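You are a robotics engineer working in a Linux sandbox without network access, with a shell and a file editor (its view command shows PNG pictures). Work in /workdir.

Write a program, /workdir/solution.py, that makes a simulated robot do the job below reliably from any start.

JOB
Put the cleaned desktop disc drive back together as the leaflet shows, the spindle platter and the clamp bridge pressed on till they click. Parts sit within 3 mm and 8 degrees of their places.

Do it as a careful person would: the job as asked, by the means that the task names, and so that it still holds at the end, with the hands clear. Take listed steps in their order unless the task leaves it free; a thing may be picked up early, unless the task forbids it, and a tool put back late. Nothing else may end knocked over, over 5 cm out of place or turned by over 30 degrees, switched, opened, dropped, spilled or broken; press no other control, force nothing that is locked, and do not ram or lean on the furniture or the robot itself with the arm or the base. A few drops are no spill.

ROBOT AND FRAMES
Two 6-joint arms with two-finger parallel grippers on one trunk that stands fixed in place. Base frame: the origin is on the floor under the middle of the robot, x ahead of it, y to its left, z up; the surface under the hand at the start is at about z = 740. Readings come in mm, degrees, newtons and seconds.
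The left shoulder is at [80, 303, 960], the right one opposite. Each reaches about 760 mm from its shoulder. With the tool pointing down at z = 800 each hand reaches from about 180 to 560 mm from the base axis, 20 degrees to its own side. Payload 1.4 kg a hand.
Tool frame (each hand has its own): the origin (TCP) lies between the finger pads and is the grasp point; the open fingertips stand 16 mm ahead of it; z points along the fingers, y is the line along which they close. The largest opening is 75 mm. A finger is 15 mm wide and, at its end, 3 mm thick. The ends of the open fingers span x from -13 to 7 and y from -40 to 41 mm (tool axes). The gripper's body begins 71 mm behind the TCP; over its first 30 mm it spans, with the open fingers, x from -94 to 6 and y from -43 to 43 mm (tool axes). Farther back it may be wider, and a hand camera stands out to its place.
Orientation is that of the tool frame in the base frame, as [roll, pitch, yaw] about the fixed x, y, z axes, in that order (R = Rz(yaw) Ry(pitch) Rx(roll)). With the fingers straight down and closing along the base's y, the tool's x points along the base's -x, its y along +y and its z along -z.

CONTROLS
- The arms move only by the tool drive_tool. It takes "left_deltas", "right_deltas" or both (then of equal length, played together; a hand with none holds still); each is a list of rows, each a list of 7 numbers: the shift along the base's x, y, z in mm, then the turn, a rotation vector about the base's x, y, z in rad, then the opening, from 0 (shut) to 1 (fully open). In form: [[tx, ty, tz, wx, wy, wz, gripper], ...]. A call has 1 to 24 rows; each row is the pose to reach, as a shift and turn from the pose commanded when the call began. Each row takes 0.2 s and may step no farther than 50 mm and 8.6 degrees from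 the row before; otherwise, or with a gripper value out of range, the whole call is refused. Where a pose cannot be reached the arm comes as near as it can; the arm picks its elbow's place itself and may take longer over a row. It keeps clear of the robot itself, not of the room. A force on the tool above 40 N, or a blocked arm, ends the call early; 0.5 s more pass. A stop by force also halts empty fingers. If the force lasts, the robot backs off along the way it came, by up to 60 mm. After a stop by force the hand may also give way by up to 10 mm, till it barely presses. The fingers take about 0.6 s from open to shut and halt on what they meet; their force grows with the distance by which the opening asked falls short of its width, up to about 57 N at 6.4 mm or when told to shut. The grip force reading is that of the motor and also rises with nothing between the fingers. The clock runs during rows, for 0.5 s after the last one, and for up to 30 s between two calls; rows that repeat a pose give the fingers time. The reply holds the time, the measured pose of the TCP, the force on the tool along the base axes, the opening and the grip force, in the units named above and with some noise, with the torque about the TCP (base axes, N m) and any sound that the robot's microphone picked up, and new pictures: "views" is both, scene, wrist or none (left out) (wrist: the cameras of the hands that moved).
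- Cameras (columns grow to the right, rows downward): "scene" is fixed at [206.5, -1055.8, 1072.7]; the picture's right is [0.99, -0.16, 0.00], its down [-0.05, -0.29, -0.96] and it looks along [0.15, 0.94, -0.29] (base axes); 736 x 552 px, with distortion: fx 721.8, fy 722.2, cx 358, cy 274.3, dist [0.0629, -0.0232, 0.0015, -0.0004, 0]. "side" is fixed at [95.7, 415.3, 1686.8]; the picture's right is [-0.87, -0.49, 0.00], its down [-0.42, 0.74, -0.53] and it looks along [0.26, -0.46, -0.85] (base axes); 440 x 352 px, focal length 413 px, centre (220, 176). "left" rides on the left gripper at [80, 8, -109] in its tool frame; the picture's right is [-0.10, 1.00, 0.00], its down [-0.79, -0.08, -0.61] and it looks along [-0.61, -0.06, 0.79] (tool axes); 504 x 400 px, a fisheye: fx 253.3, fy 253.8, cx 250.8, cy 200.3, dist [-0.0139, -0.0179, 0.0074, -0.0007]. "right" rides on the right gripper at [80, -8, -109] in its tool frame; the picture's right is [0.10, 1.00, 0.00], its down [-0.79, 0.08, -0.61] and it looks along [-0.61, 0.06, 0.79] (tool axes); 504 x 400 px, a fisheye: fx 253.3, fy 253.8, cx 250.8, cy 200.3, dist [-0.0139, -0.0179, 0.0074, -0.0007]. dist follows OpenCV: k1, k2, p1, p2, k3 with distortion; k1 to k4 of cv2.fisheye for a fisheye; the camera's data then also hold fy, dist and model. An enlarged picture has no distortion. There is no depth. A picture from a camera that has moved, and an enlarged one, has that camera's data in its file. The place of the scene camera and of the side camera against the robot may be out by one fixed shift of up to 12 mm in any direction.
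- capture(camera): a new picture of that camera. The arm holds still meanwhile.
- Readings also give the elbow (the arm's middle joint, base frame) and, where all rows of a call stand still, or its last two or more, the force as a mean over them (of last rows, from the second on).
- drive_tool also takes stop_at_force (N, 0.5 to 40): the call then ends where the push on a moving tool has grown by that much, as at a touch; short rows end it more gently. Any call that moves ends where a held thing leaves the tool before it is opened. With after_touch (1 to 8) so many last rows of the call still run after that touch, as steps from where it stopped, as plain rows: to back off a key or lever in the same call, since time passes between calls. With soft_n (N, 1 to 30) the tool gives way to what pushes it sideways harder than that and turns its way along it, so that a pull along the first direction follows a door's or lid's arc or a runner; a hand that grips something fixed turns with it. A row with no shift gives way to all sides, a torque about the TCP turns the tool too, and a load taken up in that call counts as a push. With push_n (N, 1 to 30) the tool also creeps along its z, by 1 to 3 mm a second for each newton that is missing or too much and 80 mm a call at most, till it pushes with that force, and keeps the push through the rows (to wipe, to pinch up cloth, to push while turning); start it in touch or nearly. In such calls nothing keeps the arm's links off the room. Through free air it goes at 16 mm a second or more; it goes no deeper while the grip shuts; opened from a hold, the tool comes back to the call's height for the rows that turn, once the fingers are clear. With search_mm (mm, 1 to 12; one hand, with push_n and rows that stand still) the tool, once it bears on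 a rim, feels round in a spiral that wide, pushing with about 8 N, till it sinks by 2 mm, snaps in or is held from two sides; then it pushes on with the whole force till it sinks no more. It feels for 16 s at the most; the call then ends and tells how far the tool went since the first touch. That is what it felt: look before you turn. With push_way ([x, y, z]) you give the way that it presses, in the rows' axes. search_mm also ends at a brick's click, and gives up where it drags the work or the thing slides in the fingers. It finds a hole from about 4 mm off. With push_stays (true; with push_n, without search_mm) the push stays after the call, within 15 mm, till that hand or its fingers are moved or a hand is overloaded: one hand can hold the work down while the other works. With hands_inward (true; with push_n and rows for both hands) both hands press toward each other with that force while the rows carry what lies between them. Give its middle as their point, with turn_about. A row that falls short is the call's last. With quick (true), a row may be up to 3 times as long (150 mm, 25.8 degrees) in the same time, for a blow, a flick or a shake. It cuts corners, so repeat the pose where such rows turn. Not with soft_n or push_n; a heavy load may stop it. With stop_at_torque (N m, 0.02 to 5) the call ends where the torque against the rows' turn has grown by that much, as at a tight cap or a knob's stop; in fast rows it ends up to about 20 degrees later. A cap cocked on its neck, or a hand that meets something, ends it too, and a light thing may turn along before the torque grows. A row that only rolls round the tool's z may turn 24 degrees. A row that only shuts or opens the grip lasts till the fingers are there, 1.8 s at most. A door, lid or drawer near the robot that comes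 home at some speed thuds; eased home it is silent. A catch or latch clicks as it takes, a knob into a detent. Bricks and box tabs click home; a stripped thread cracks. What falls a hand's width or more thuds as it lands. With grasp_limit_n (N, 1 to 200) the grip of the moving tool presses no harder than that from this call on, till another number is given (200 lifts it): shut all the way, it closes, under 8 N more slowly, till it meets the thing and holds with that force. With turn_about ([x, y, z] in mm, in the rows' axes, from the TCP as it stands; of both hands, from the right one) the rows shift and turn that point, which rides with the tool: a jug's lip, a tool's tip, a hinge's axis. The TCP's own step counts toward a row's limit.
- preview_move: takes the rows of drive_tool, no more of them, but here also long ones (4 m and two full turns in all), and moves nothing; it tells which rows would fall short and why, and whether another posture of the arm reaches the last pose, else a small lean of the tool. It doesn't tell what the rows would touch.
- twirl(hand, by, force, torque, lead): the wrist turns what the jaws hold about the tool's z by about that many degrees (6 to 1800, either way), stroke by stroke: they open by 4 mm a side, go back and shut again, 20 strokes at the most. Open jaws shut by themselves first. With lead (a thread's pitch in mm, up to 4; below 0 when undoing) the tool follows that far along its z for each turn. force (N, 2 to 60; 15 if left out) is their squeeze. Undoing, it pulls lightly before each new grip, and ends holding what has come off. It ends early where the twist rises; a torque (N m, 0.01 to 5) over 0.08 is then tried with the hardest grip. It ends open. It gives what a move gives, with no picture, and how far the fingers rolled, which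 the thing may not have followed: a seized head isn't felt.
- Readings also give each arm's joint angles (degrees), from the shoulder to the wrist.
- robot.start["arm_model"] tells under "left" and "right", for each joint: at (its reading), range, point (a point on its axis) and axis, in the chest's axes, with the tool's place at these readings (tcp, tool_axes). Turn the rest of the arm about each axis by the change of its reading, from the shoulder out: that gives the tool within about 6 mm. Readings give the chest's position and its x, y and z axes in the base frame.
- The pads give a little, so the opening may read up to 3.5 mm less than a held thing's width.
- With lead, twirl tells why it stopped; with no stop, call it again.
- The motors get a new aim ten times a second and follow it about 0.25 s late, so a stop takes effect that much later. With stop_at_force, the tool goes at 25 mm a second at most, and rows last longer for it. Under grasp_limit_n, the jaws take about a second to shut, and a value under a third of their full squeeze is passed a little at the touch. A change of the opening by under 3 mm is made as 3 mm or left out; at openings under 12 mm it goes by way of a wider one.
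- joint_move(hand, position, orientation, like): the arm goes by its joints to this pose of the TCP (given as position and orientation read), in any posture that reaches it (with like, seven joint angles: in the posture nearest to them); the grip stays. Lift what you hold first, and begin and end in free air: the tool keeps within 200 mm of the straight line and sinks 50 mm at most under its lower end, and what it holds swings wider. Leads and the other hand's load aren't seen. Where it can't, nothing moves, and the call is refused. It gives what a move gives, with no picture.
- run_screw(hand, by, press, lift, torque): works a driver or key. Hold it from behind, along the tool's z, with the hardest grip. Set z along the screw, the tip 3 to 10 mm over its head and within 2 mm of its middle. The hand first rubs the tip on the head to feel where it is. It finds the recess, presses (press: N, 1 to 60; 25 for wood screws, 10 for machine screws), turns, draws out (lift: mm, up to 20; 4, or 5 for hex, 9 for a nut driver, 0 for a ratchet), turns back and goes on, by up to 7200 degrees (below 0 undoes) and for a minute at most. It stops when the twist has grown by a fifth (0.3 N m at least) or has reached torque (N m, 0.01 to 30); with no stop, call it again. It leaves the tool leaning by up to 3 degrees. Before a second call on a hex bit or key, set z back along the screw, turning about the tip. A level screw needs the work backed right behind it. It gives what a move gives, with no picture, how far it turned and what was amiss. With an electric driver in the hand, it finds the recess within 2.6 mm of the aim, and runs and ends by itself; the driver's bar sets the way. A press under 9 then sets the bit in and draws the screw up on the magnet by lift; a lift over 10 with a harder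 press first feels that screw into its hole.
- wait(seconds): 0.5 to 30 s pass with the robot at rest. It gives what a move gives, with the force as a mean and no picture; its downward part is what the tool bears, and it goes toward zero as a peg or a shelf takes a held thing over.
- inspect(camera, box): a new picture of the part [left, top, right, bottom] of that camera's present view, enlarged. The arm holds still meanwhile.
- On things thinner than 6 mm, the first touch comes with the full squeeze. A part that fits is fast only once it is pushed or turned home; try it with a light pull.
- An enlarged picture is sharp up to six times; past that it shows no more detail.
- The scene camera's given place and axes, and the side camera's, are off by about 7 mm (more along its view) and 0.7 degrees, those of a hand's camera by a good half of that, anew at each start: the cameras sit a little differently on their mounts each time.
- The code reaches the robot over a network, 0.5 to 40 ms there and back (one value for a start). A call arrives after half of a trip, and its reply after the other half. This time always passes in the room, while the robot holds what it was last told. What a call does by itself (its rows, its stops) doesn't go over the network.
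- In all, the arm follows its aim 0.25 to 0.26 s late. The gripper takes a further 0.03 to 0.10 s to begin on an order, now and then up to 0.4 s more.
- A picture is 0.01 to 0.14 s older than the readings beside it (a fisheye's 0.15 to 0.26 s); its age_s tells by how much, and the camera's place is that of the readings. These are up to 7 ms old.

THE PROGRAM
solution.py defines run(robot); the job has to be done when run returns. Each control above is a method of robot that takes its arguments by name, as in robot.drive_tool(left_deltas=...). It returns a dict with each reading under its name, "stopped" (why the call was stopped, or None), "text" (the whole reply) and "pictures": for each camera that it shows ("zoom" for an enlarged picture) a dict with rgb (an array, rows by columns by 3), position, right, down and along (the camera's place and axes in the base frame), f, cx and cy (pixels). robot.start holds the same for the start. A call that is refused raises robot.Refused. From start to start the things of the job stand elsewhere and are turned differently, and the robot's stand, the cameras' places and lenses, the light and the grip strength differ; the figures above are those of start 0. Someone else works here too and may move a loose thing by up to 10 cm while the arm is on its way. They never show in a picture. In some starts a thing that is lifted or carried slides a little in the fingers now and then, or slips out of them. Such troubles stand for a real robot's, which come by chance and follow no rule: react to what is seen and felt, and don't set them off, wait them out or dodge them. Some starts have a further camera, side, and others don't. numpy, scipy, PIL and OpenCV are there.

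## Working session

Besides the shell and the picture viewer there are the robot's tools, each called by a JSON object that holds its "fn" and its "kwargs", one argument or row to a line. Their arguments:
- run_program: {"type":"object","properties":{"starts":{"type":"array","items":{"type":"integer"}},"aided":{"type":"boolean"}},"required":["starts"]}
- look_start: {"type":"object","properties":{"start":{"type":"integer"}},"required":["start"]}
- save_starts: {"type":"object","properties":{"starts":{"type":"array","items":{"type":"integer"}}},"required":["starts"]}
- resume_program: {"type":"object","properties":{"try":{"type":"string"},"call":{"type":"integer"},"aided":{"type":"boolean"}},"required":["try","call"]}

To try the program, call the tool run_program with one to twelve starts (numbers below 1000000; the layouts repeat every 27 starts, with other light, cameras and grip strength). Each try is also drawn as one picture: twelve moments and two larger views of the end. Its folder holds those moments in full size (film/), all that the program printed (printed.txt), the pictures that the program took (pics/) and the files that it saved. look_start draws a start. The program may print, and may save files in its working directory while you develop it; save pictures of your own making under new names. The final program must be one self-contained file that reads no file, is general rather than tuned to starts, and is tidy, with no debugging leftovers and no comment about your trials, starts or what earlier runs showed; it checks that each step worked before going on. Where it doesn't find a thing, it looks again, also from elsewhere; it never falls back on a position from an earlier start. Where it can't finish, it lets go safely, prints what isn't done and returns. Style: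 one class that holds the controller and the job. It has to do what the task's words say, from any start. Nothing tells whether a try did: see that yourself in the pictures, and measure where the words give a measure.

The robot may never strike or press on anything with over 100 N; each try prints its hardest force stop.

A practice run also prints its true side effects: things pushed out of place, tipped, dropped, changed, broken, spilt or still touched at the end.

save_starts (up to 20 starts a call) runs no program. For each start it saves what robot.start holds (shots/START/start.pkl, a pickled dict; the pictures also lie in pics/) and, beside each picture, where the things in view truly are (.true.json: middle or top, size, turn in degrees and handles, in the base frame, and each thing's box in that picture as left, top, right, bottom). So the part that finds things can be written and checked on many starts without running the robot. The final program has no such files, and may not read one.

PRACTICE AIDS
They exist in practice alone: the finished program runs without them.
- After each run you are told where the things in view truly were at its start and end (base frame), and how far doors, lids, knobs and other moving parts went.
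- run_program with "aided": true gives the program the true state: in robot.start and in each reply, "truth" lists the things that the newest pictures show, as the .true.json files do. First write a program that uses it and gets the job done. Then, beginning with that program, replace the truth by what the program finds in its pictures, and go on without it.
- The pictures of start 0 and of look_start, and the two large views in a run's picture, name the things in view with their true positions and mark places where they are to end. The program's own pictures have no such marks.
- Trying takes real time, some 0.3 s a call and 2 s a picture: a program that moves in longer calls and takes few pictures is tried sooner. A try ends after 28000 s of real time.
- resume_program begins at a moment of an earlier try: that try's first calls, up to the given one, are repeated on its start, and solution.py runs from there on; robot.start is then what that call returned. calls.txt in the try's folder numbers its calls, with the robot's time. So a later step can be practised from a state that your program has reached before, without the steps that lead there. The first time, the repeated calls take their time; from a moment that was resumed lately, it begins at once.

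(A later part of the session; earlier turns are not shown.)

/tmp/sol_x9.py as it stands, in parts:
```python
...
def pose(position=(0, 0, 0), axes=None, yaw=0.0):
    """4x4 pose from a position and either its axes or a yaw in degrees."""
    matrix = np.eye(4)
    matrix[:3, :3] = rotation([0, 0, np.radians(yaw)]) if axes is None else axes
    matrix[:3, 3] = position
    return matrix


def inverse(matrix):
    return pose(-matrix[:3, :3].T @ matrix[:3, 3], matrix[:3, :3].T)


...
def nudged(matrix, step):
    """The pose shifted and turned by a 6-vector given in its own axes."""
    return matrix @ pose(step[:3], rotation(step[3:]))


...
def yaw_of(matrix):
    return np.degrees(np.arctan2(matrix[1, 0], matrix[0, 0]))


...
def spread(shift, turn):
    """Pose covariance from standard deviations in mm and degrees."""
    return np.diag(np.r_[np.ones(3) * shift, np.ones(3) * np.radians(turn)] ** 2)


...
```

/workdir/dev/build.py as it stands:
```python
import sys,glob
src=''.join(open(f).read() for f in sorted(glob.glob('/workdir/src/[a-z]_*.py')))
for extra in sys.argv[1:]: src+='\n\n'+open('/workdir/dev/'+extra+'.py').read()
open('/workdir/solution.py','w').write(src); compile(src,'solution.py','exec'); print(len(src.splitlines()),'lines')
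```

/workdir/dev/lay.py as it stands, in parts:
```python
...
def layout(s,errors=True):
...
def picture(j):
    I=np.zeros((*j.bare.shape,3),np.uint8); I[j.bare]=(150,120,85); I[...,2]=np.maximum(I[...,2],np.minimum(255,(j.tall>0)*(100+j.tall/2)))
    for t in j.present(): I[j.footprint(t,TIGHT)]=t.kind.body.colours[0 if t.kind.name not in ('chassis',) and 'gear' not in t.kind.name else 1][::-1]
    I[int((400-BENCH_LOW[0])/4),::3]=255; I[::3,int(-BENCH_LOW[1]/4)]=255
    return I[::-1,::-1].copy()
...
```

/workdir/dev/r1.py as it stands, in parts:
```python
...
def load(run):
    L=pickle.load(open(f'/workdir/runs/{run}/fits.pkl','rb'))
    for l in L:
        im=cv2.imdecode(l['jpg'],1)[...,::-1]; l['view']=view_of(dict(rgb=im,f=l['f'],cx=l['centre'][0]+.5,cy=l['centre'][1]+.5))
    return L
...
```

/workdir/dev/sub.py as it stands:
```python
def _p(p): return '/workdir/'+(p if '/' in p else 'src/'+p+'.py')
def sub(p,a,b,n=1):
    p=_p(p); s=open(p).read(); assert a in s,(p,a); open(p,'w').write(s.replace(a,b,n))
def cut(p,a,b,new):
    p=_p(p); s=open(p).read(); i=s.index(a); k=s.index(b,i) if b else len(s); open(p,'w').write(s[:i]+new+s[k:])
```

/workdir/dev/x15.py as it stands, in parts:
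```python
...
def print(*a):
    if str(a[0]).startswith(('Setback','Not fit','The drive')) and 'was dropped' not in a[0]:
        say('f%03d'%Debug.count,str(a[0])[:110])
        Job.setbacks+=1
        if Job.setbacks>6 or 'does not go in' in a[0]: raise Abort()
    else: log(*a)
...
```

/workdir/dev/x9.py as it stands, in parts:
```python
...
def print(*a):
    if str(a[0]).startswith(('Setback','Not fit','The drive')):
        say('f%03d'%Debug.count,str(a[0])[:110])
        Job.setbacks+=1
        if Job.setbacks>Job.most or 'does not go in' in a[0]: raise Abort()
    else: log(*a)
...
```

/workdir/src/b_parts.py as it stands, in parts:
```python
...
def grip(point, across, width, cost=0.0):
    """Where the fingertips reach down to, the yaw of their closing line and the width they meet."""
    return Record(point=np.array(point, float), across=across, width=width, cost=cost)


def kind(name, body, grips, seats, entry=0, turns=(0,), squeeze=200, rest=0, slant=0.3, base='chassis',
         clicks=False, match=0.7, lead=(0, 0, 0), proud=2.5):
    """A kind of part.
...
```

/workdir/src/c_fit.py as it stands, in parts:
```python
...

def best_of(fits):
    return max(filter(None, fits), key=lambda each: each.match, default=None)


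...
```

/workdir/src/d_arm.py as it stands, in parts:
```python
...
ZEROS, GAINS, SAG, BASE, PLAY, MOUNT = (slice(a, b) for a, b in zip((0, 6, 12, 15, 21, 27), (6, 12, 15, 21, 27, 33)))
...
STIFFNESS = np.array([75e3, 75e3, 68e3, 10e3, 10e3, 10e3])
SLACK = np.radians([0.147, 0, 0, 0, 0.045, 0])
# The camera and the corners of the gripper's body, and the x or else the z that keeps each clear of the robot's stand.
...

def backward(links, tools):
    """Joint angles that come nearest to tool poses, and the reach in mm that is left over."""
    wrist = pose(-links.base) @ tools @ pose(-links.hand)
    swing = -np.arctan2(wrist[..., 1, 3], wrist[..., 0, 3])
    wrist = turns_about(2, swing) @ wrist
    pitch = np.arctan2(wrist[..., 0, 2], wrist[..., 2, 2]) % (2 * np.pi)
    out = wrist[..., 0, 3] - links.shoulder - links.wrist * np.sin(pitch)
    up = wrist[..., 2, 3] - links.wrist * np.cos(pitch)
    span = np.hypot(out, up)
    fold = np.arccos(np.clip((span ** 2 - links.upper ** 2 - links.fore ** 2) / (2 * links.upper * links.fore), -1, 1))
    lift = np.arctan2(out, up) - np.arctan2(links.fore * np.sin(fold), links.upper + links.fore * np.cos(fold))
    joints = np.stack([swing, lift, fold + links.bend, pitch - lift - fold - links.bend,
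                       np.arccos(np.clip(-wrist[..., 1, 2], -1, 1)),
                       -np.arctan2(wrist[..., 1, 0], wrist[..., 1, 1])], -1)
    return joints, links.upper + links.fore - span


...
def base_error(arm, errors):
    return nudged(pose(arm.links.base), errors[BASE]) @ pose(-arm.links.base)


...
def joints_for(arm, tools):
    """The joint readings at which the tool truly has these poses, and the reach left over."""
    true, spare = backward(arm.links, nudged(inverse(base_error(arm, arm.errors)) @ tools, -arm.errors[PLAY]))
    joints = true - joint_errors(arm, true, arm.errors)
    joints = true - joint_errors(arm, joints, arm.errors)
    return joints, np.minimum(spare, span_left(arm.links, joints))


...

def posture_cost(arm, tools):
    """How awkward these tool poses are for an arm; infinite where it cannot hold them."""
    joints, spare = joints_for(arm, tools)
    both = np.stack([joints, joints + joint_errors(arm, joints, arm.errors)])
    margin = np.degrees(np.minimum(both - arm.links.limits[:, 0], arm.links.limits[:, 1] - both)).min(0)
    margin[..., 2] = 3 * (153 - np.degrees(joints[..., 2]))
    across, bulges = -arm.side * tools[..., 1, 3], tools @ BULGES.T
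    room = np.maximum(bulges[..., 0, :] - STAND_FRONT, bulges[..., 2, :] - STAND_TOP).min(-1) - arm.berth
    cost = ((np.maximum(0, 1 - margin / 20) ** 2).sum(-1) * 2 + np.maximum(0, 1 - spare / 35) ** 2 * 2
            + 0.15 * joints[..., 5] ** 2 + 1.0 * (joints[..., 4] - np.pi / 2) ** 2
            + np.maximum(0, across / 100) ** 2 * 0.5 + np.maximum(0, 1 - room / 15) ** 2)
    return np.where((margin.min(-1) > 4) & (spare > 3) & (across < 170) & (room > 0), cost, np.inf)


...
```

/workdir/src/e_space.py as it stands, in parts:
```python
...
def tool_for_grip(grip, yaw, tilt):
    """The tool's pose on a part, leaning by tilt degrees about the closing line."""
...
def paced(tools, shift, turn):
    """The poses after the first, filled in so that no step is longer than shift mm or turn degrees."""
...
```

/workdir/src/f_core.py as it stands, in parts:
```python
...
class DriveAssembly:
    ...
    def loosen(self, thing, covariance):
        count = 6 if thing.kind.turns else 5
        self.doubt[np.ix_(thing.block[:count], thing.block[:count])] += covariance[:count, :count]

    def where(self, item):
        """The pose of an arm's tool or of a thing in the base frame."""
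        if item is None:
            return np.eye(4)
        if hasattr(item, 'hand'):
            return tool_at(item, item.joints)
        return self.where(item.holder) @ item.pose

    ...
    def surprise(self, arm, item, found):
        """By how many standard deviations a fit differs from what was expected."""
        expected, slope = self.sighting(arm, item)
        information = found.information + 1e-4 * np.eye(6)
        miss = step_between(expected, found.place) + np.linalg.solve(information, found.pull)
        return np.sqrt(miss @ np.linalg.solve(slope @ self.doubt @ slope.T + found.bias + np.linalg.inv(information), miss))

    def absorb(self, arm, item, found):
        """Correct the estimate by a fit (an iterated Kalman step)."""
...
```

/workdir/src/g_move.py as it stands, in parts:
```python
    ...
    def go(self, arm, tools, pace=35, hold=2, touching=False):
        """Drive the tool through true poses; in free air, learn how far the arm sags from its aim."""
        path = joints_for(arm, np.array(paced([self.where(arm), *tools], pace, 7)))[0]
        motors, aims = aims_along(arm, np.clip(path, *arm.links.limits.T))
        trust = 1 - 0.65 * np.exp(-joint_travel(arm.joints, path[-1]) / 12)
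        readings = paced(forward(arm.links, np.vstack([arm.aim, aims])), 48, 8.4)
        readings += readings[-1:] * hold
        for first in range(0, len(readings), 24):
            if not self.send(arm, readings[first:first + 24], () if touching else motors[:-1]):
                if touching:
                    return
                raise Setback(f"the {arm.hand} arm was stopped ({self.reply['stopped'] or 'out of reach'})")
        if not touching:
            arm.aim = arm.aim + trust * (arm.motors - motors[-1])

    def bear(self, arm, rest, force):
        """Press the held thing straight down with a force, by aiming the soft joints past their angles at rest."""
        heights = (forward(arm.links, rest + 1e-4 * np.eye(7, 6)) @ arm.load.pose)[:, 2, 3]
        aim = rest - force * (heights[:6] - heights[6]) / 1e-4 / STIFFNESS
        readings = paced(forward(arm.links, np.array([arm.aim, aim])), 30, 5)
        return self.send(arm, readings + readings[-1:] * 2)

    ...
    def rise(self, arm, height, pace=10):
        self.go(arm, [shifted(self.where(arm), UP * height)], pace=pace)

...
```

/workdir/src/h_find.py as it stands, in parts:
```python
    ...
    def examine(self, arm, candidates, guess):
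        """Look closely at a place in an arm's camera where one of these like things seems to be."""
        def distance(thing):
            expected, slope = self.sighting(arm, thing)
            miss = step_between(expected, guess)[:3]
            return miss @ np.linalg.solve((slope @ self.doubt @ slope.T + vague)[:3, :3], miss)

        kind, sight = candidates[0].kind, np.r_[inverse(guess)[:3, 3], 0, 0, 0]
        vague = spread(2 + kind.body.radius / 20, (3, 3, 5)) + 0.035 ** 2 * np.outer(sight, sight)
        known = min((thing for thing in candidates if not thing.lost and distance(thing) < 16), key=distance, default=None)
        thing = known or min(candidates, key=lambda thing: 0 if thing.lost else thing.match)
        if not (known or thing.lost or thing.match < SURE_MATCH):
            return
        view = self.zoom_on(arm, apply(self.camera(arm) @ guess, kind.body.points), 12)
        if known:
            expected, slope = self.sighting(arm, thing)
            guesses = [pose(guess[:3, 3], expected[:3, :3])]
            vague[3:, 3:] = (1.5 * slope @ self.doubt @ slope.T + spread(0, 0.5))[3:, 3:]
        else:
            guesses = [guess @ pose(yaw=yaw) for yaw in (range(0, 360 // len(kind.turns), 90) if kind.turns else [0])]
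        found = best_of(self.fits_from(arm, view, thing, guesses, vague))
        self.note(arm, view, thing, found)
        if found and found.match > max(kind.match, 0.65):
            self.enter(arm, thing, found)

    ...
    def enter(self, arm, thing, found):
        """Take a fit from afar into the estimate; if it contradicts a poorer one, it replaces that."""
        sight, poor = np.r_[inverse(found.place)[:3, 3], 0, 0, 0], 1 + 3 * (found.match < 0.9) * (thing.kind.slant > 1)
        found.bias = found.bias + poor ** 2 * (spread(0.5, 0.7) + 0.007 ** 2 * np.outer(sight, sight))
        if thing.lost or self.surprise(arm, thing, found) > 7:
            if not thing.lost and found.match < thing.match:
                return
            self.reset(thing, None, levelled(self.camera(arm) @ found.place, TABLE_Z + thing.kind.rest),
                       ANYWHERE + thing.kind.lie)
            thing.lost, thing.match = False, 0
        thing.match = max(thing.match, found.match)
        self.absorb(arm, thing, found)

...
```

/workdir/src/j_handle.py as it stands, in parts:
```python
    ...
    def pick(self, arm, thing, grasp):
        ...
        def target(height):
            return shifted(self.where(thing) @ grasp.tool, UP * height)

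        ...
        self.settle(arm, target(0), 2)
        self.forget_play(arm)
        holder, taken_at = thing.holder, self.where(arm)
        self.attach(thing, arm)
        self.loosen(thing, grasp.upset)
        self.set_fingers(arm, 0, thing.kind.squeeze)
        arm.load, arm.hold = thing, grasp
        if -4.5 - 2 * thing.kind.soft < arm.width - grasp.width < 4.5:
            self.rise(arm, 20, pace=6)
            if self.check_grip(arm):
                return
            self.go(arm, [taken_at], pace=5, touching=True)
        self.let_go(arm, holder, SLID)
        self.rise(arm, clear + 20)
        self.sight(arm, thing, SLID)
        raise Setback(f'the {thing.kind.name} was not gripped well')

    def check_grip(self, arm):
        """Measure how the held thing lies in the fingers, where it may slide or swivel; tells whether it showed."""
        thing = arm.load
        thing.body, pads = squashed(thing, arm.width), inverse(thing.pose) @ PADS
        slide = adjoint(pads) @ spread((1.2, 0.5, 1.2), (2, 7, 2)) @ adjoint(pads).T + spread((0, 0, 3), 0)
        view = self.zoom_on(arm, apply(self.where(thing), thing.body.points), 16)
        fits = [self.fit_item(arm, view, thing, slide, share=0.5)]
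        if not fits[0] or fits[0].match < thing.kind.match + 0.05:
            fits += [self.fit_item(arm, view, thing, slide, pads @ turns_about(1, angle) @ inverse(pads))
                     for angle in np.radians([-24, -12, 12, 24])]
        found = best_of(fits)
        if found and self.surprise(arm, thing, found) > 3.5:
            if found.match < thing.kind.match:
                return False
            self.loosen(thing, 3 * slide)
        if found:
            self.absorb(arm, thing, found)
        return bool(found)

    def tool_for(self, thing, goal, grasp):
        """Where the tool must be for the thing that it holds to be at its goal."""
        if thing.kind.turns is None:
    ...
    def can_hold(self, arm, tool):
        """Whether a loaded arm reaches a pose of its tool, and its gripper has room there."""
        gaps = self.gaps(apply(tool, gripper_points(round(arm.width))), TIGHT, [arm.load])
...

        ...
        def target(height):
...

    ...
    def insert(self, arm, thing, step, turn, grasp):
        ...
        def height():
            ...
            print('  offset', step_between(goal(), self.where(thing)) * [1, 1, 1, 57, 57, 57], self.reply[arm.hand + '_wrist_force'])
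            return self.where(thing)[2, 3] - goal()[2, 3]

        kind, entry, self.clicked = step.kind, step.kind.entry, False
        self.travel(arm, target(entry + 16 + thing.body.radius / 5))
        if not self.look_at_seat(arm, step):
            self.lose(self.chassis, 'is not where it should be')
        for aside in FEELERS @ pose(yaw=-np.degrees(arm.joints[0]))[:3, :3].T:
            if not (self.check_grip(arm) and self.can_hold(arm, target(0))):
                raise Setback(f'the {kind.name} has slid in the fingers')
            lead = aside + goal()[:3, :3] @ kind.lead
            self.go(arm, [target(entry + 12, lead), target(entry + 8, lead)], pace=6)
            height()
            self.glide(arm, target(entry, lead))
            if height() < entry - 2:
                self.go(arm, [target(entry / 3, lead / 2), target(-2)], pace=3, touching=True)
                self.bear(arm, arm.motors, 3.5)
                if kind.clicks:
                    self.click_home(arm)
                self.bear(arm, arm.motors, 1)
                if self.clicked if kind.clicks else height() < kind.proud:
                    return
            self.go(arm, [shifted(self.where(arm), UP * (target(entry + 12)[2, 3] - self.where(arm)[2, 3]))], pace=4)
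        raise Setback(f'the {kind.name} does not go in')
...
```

```bash
cd /workdir; export OMP_NUM_THREADS=1 OPENBLAS_NUM_THREADS=1; cat > /tmp/e.py <<'EOF'
exec(open('/workdir/dev/sub.py').read())
sub('d_arm','''def backward(links, tools):
    """Joint angles that come nearest to tool poses, and the reach in mm that is left over."""''','''def backward(links, tools, reserve=0):
    """Joint angles that come nearest to tool poses with some mm of reach in reserve, and the reach left over."""''')
sub('d_arm','''    span = np.hypot(out, up)
    fold = np.arccos(np.clip((span ** 2 - links.upper ** 2 - links.fore ** 2) / (2 * links.upper * links.fore), -1, 1))
''','''    spare = links.upper + links.fore - np.hypot(out, up)
    span = links.upper + links.fore - np.maximum(spare, reserve)
    fold = np.arccos(np.clip((span ** 2 - links.upper ** 2 - links.fore ** 2) / (2 * links.upper * links.fore), -1, 1))
''')
sub('d_arm','return joints, links.upper + links.fore - span','return joints, spare')
sub('d_arm','''    true, spare = backward(arm.links, nudged(inverse(base_error(arm, arm.errors)) @ tools, -arm.errors[PLAY]))
''','''    true, spare = backward(arm.links, nudged(inverse(base_error(arm, arm.errors)) @ tools, -arm.errors[PLAY]), RESERVE)
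''')
sub('d_arm','''SLACK = np''','''# An arm is never stretched beyond a reserve of its reach; near that it is slow to come to rest.
RESERVE, RESTLESS = 6, 20
SLACK = np''')
sub('d_arm','''    cost = ((np.maximum(0, 1 - margin / 20) ** 2).sum(-1) * 2 + np.maximum(0, 1 - spare / 35) ** 2 * 2
            + 0.15 * joints[..., 5] ** 2 + 1.0 * (joints[..., 4] - np.pi / 2) ** 2
            + np.maximum(0, across / 100) ** 2 * 0.5 + np.maximum(0, 1 - room / 15) ** 2)
    return np.where((margin.min(-1) > 4) & (spare > 3) & (across < 170) & (room > 0), cost, np.inf)
''','''    cost = (2 * lack(margin, 20).sum(-1) + 2 * lack(spare, 35) + 12 * lack(spare, RESTLESS) + lack(room, 15)
            + 0.15 * joints[..., 5] ** 2 + (joints[..., 4] - np.pi / 2) ** 2 + 0.5 * np.maximum(0, across / 100) ** 2)
    return np.where((margin.min(-1) > 4) & (spare > RESERVE) & (across < 170) & (room > 0), cost, np.inf)
''')
sub('d_arm','''def posture_cost(''','''def lack(amount, plenty):
    return np.maximum(0, 1 - amount / plenty) ** 2


def posture_cost(''')
sub('g_move','''        path = joints_for(arm, np.array(paced([self.where(arm), *tools], pace, 7)))[0]
''','''        path, spare = joints_for(arm, np.array(paced([self.where(arm), *tools], pace, 7)))
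''')
sub('g_move','''        readings += readings[-1:] * hold
''','''        readings += readings[-1:] * (hold + 18 * (hold > 1 and spare[-1] < RESTLESS))
''')
# soft parts
sub('j_handle','''            self.rise(arm, 20, pace=6)
            if self.check_grip(arm):''','''            if thing.kind.soft:
                self.check_grip(arm)
            self.rise(arm, 20, pace=6)
            if self.check_grip(arm):''')
sub('j_handle','''        found = best_of(fits)
        if found and self.surprise(arm, thing, found) > 3.5:
            if found.match < thing.kind.match:
                return False
            self.loosen(thing, 3 * slide)
        if found:
            self.absorb(arm, thing, found)
        return bool(found)
''','''        found = best_of(fits)
        if not found:
            return False
        found.bias = found.bias + thing.kind.soft * depth_doubt(found.place, 0.05)
        if self.surprise(arm, thing, found) > 3.5:
            if found.match < thing.kind.match:
                return False
            self.loosen(thing, 3 * slide)
        self.absorb(arm, thing, found)
        return True
''')
sub('c_fit','''def best_of(''','''def depth_doubt(place, share):
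    """The covariance of a pose in a camera's frame whose distance may be off by this share."""
    sight = np.r_[inverse(place)[:3, 3], 0, 0, 0]
    return share ** 2 * np.outer(sight, sight)


def best_of(''')
sub('h_find','''        kind, sight = candidates[0].kind, np.r_[inverse(guess)[:3, 3], 0, 0, 0]
        vague = spread(2 + kind.body.radius / 20, (3, 3, 5)) + 0.035 ** 2 * np.outer(sight, sight)
''','''        kind = candidates[0].kind
        vague = spread(2 + kind.body.radius / 20, (3, 3, 5)) + depth_doubt(guess, 0.035)
''')
sub('h_find','''        sight, poor = np.r_[inverse(found.place)[:3, 3], 0, 0, 0], 1 + 3 * (found.match < 0.9) * (thing.kind.slant > 1)
        found.bias = found.bias + poor ** 2 * (spread(0.5, 0.7) + 0.007 ** 2 * np.outer(sight, sight))
''','''        poor = 1 + 3 * (found.match < 0.9) * (thing.kind.slant > 1)
        found.bias = found.bias + poor ** 2 * (spread(0.5, 0.7) + depth_doubt(found.place, 0.007))
''')
sub('j_handle','self.can_hold(arm, target(0))):','self.can_hold(arm, target(kind.proud - 2.5))):')
sub('j_handle','''            if height() < entry - 2:
                self.go(''','''            depth = entry - height()
            if -1 < depth < 2:
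                self.bear(arm, arm.motors, 6)
                depth = entry - height()
            if depth > 2:
                self.go(''')
EOF
python3 /tmp/e.py; cat dev/lay.py dev/env.py; python3 dev/build.py; (timeout 560 python3 dev/p2.py 0 1 2 3 4 5 6 7 8 9 10 11 12 13 > /tmp/pa.txt 2>&1 & timeout 560 python3 dev/p2.py 14 15 16 17 18 19 20 21 22 23 24 25 26 > /tmp/pb.txt 2>&1; wait); cat /tmp/pa.txt /tmp/pb.txt | cut -c1-330
```

```text
exec(open('/workdir/dev/env.py').read())
import time,pickle,sys
class Rb: pass
_j=[None]
def layout(s,errors=True):
    f=sorted(glob.glob(f'/workdir/runs/02[0-3]_start{s}/survey.pkl'))[-1]; D=pickle.load(open(f,'rb'))
    r=Rb(); r.start=pickle.load(open(f'/workdir/shots/{s}/start.pkl','rb'))
    if _j[0] is None: _j[0]=DriveAssembly(r)
    j=_j[0]; j.robot=r; j.reply=r.start; j.doubt=np.zeros((0,0)); j.arms=[j.new_arm('left',1),j.new_arm('right',-1)]
    j.things=[j.new_thing(k) for k in j.kinds.values() for _ in k.seats or 'a']; j.chassis=j.things[0]
    for t,(n,p,lost) in zip(j.things,D['things']): assert n==t.kind.name; t.pose=p.copy(); t.lost=lost
    for a,e in zip(j.arms,D['errors']): a.errors=e.copy()*errors
    bases={t.kind.name:t for t in j.things}
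    for st in j.steps: st.part=None; st.base=bases[st.kind.base]
    j.bare,j.tall=D['bare'].copy(),D['tall'].copy()
    return j
def picture(j):
    I=np.zeros((*j.bare.shape,3),np.uint8); I[j.bare]=(150,120,85); I[...,2]=np.maximum(I[...,2],np.minimum(255,(j.tall>0)*(100+j.tall/2)))
    for t in j.present(): I[j.footprint(t,TIGHT)]=t.kind.body.colours[0 if t.kind.name not in ('chassis',) and 'gear' not in t.kind.name else 1][::-1]
    I[int((400-BENCH_LOW[0])/4),::3]=255; I[::3,int(-BENCH_LOW[1]/4)]=255
    return I[::-1,::-1].copy()
def sheet(ims,name,cols=4):
    while len(ims)%cols: ims.append(ims[0]*0)
    cv2.imwrite(name,np.vstack([np.hstack([np.pad(i,((2,2),(2,2),(0,0)),constant_values=255) for i in ims[k:k+cols]]) for k in range(0,len(ims),cols)]))
import os,glob
exec(compile(''.join(open(f).read() for f in sorted(glob.glob('/workdir/src/[a-z]_*.py'))),'src','exec'))
exec(open('/workdir/dev/vis.py').read())
np.set_printoptions(precision=2,suppress=True,linewidth=190)
NAMES={'drive chassis':'chassis','controller board':'board','rubber damper':'damper','motor deck':'deck','laser pickup':'pickup','large gear':'white gear','small gear':'red gear','medium gear':'yellow gear','disc loader':'loader','clamp disc':'clamp','spindle platter':'platter','clamp bridge':'bridge'}
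1925 lines
0 0+3s |15| boaR28>(524,-374,-80) boaR0 damR-10 damR0 damR0 damR0 yelR28 redR0 whiR0 decR28 plaR0 picR10 loaR0 briL10>(380,0,140) briR0 claR0
1 13+2s whiL10>(398,110) damR10>(470,-154) chaR28>(398,-22,180) |10| boaR0 damR0 damR-10 damR28 FAIL-damper yelR0 redR0 whiL0 decR20 plaR50>(470,-154)[9] plaR0 picR0 loaL0 briL0 claL0
2 9+2s decL0>(308,154,0) chaR10>(380,-44,-80) |9| boaR28 damR10 damR-10 damR0 damR35>(434,-154) damR0 yelR0 redR0 whiR0 decL0 plaR0 picR0 loaL0 briL10 claR0
3 5+2s chaL0>(398,0,-80) |10| boaR10 damR10 damR10 damL28 damR0 yelR0 redR0 whiR20 decR0 plaR35>(488,-110) plaR0 picR0 loaL0 briL0 claL0
4 9+3s chaL10>(416,44,-19) |18| boaR20 damL-10 damR28 damR35>(488,-154) damR0 damL35 yelR0 redR50>(488,-154) redR0 whiR0 decL35>(380,242,119) decL0 plaR0 picR20 loaL10 briL10 claL0
5 10+3s damR10>(380,-66) chaL0>(398,66,59) |9| boaR0 damL-10 damR20 damL0 damR20 yelR20 redL0 whiR10 decR0 plaL0 picR10 loaL0 briL0 claL0
6 5+6s |25| boaR20 damR28 damR35 damR41>(362,0) damL10 FAIL-damper yelR0 redR10 chaR10>(452,-220,-100) whiL50>(434,-44) whiR0 decR0 plaR46>(488,-352) plaR0 picR0 loaL0>(470,-22,-100) loaR10 briL28>(434,-22,-40) briR0 claR0
7 14+2s whiR0>(290,-22) redR0>(380,-154) chaL10>(416,-22,-160) |8| boaR0 damR10 damR-10 damL0 damR28 yelR0 redR10 whiL0 decR0 plaR0 picR0 loaL10 briL20 claL10
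8 5+2s chaL0>(308,66,80) |8| boaR0 damL-10 damR10 damR0 damR28 yelL10 redL28 whiR0 decR0 plaL0 FAIL-pickup loaL0 briL0 claL0
9 9+3s decR0>(452,-286,80) chaL10>(398,-22,-120) |14| boaR35 damR10 damR28 damL35>(452,88) damL0 damL41>(290,22) damR0 yelR10 redR10 whiL10 decR0 plaR0 picR0 loaL10 briL0 claL10
10 10+3s yelR0>(344,-154) chaR10>(398,-44,-100) |11| boaR46>(506,-176,-100)[5] boaR0 damR10 damR-10 damR20 damR10 yelR0 redR0 whiL50>(452,88) whiL0 decR0 plaR0 FAIL-pickup loaL10 briL10 claL10
11 10+4s chaR46>(470,-462,100) |20| boaR41>(560,-330,-80)[6] boaR0 damR-10 damR-10 damR41>(488,-352) damR0 decR0>(416,-132,160) damR0 yelR10 redR10 whiR20 decR0 plaR0 picR28 loaL10>(452,-22,160) loaR0 briL20>(398,0,100) briR0 claL10>(398,-22) claR0
12 10+3s chaR0>(452,-132,20) |16| boaR28 damR-10 damR10 damR28 damR28 yelR0 redR20 whiR0 decR10 plaR0 picR0 loaR0 briL10>(290,-132,80) briR0 claR0
13 11+3s decR0>(434,-506,40) chaR41>(470,-220,180) |14| boaR20 damR10 damR-10 damR20 damR0 yelR20 redR10 whiR0 decR0 plaR0 picR10 loaR0 briL28>(470,-66,0) briR0 claL10>(380,-44) claR0
14 14+2s yelR0>(434,-132) redR10>(308,-66) chaL-10>(434,66,-140) |11| boaR20 damL20 damR10 damR28 damL20 yelR10 redL0 whiL0 decR-10 plaL0 picL28 loaL10 briL0 claL0
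15 17+4s redL0>(434,154) damR10>(488,-110) chaL20>(452,0,-80) |15| boaR20 damL0 damR-10 damR0 damR50>(488,-110) damR0 yelR0 redL0 whiL0 decR20 plaR28>(488,-154) plaR0 picR20 loaL20 briL10 claL10
16 9+3s damL10>(290,44) chaL0>(380,132,-40) |14| boaR20 damR10>(308,0) damL-10 damL10 damL0 damL10 yelR20 redR0 whiR10 decL10 plaR20 picL0 loaL0 briL0 claL10
17 5+2s chaR41>(488,-440,180) |15| boaR0 damR10 damR-10 damR20 damR28 yelR10 redR28 whiR10 decR0 plaR0 picR0 loaL0>(488,22,-100) loaR10 briL10>(416,0,-19) briR0 claR0
18 10+3s decR20>(542,-462,59) chaR10>(398,-330,80) |14| boaR50>(488,-66,-59)[12] boaR0 damR-10 damR-10 damR0 damR0 yelR0 redR0 whiR0 decR20 plaR-10 picR0 loaL20>(506,-66,-160) loaR0 briL0>(398,0,0) briR0 claR0
19 10+2s damL0>(290,132) chaL0>(380,44,-40) |11| boaR20 damL-10 damL10 damL0 damR41>(434,-66) damR0 yelR0 redR0 whiL0 decR20 plaR0 picR0 loaL0 briL10 claL0
20 5+3s chaL10>(434,0,-120) |15| boaR20 damR20 damR0 damR20 damL41>(308,0) damR0 yelL0 redR10 whiR10 decR0 plaR0 picR41>(452,-176,0)[5] picR10 loaL10 briL0 claL10
21 5+2s chaL10>(398,22,40) |12| boaR10 damR-10 damR10 damR20 damR20 yelR10 redR20 whiR10 decR0 plaR0 picR0 loaL10 briL0 claR28
22 9+4s chaL0>(398,88,-19) |15| boaR20 damR10>(308,0) damL-10 damL10 damR28 damR35 yelR0 redL0 whiL0 decR10 plaL0 picR28>(326,-22,80) picL0 loaL10 briL10 claL0
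23 16+3s picR0>(344,-110,20) damL10>(434,-22) chaL0>(362,44,-59) |10| boaR20 damL-10 damR0 damR0 damR0 yelR46>(434,-66) yelR0 redR0 whiL10 decR20 plaR0 picR10 loaL0 briL0 claL0
24 11+3s plaR10>(434,-66) chaL0>(344,44,0) |12| boaR20 damL-10 damR10 damR0 damL20 yelR35 redR0 whiR0 decR20 plaR0 picR10 loaL0 briL28>(452,264,180) briL0 claL0
25 5+3s chaR0>(470,-110,0) |11| boaR0 damR-10 damR10 damR0 damR20 yelR0 redR0 whiR0 decR0 plaR0 picR10 loaR35 briL28>(290,-44,100) briR0 claR0
26 5+2s chaL20>(434,-22,-40) |7| boaR10 damL0 damR20 damR0 damR0 yelR20 redR0 whiR0 decR0 plaR10 picR0 loaL0 briL10 claR10
```

```bash
cd /workdir; export OMP_NUM_THREADS=1 OPENBLAS_NUM_THREADS=1; cat > /tmp/t.py <<'EOF'
exec(open('/workdir/dev/lay.py').read())
import json
for s in (6,33):
    for t in json.load(open(f'/workdir/shots/{s}/pics/000_scene.true.json')) if 0 else []: pass
j=layout(6)
print([(t.kind.name,t.pose[:2,3].round(),round(yaw_of(t.pose))) for t in j.things])
arm=j.arms[1]; print(arm.links, arm.errors[BASE], np.degrees(arm.errors[ZEROS]))
d=max(j.things,key=lambda t:t.pose[0,3])
for tilt in (46,50,53,55,57,60):
  best=[]
  for yaw in range(-10,20,2):
    tool=pose(d.pose[:3,3])@tool_for_grip(grip((0,0,4),0,13),yaw,tilt)
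    best.append((joints_for(arm,tool)[1],backward(arm.links,tool)[1],yaw,(tool@[80,-8,-109,1])[2]-740))
  print(tilt,np.round(max(best),1))
I=cv2.resize(picture(j),None,fx=3,fy=3,interpolation=cv2.INTER_NEAREST); cv2.imwrite('/workdir/view/a.png',I)
EOF
timeout 100 python3 /tmp/t.py; ls shots/6 shots/6/pics
```

```text
[('chassis', array([483., -37.]), -97), ('board', array([ 553., -329.]), -88), ('damper', array([ 412., -213.]), 0), ('damper', array([ 654., -179.]), 0), ('damper', array([ 687., -232.]), 0), ('damper', array([ 770., -234.]), 0), ('yellow gear', array([ 379., -318.]), 0), ('red gear', array([ 503., -181.]), 0), ('white gear', array([673.,  -5.]), 0), ('deck', array([ 469., -478.]), -162), ('platter', array([ 688., -416.]), 0), ('pickup', array([ 335., -178.]), 91), ('loader', array([572., 152.]), -72), ('bridge', array([667., 288.]), -3), ('clamp', array([343., -48.]), 0)]
namespace(base=array([  60.1, -300. ,  960.1]), shoulder=np.float64(19.974483722990186), upper=np.float64(264.03594452271074), fore=np.float64(252.2089808075835), bend=np.float64(0.24022324766929648), wrist=np.float64(74.0288960796765), hand=array([ 43.95,   0.05, 166.3 ]), limits=array([[-2.58,  3.02],
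       [-1.54,  2.06],
       [ 0.03,  3.05],
       [-1.54,  1.54],
       [ 0.03,  3.11],
       [-2.06,  2.06]])) [-8.73  1.14  1.08  0.   -0.    0.  ] [-0.06 -0.08 -0.14 -1.74 -0.81 -3.44]
46 [-36.8 -27.4   6.   37.6]
50 [-22.4 -13.    6.   27.7]
53 [-12.2  -2.9   6.   20.2]
55 [-5.8  3.5  6.  15.1]
57 [ 0.2  9.5  6.  10.1]
60 [ 8.6 18.   6.   2.5]
shots/6:
pics
start.pkl

shots/6/pics:
000_left.json
000_left.png
000_left.true.json
000_right.json
000_right.png
000_right.true.json
000_scene.json
000_scene.png
000_scene.true.json
000_side.json
000_side.png
000_side.true.json
```

```bash
cd /workdir; sed -i "s/ or 'does not go in' in a\[0\]: raise/: raise/; s/most=6/most=9/" dev/x9.py; python3 dev/build.py debug x9
```

```text
2059 lines
```

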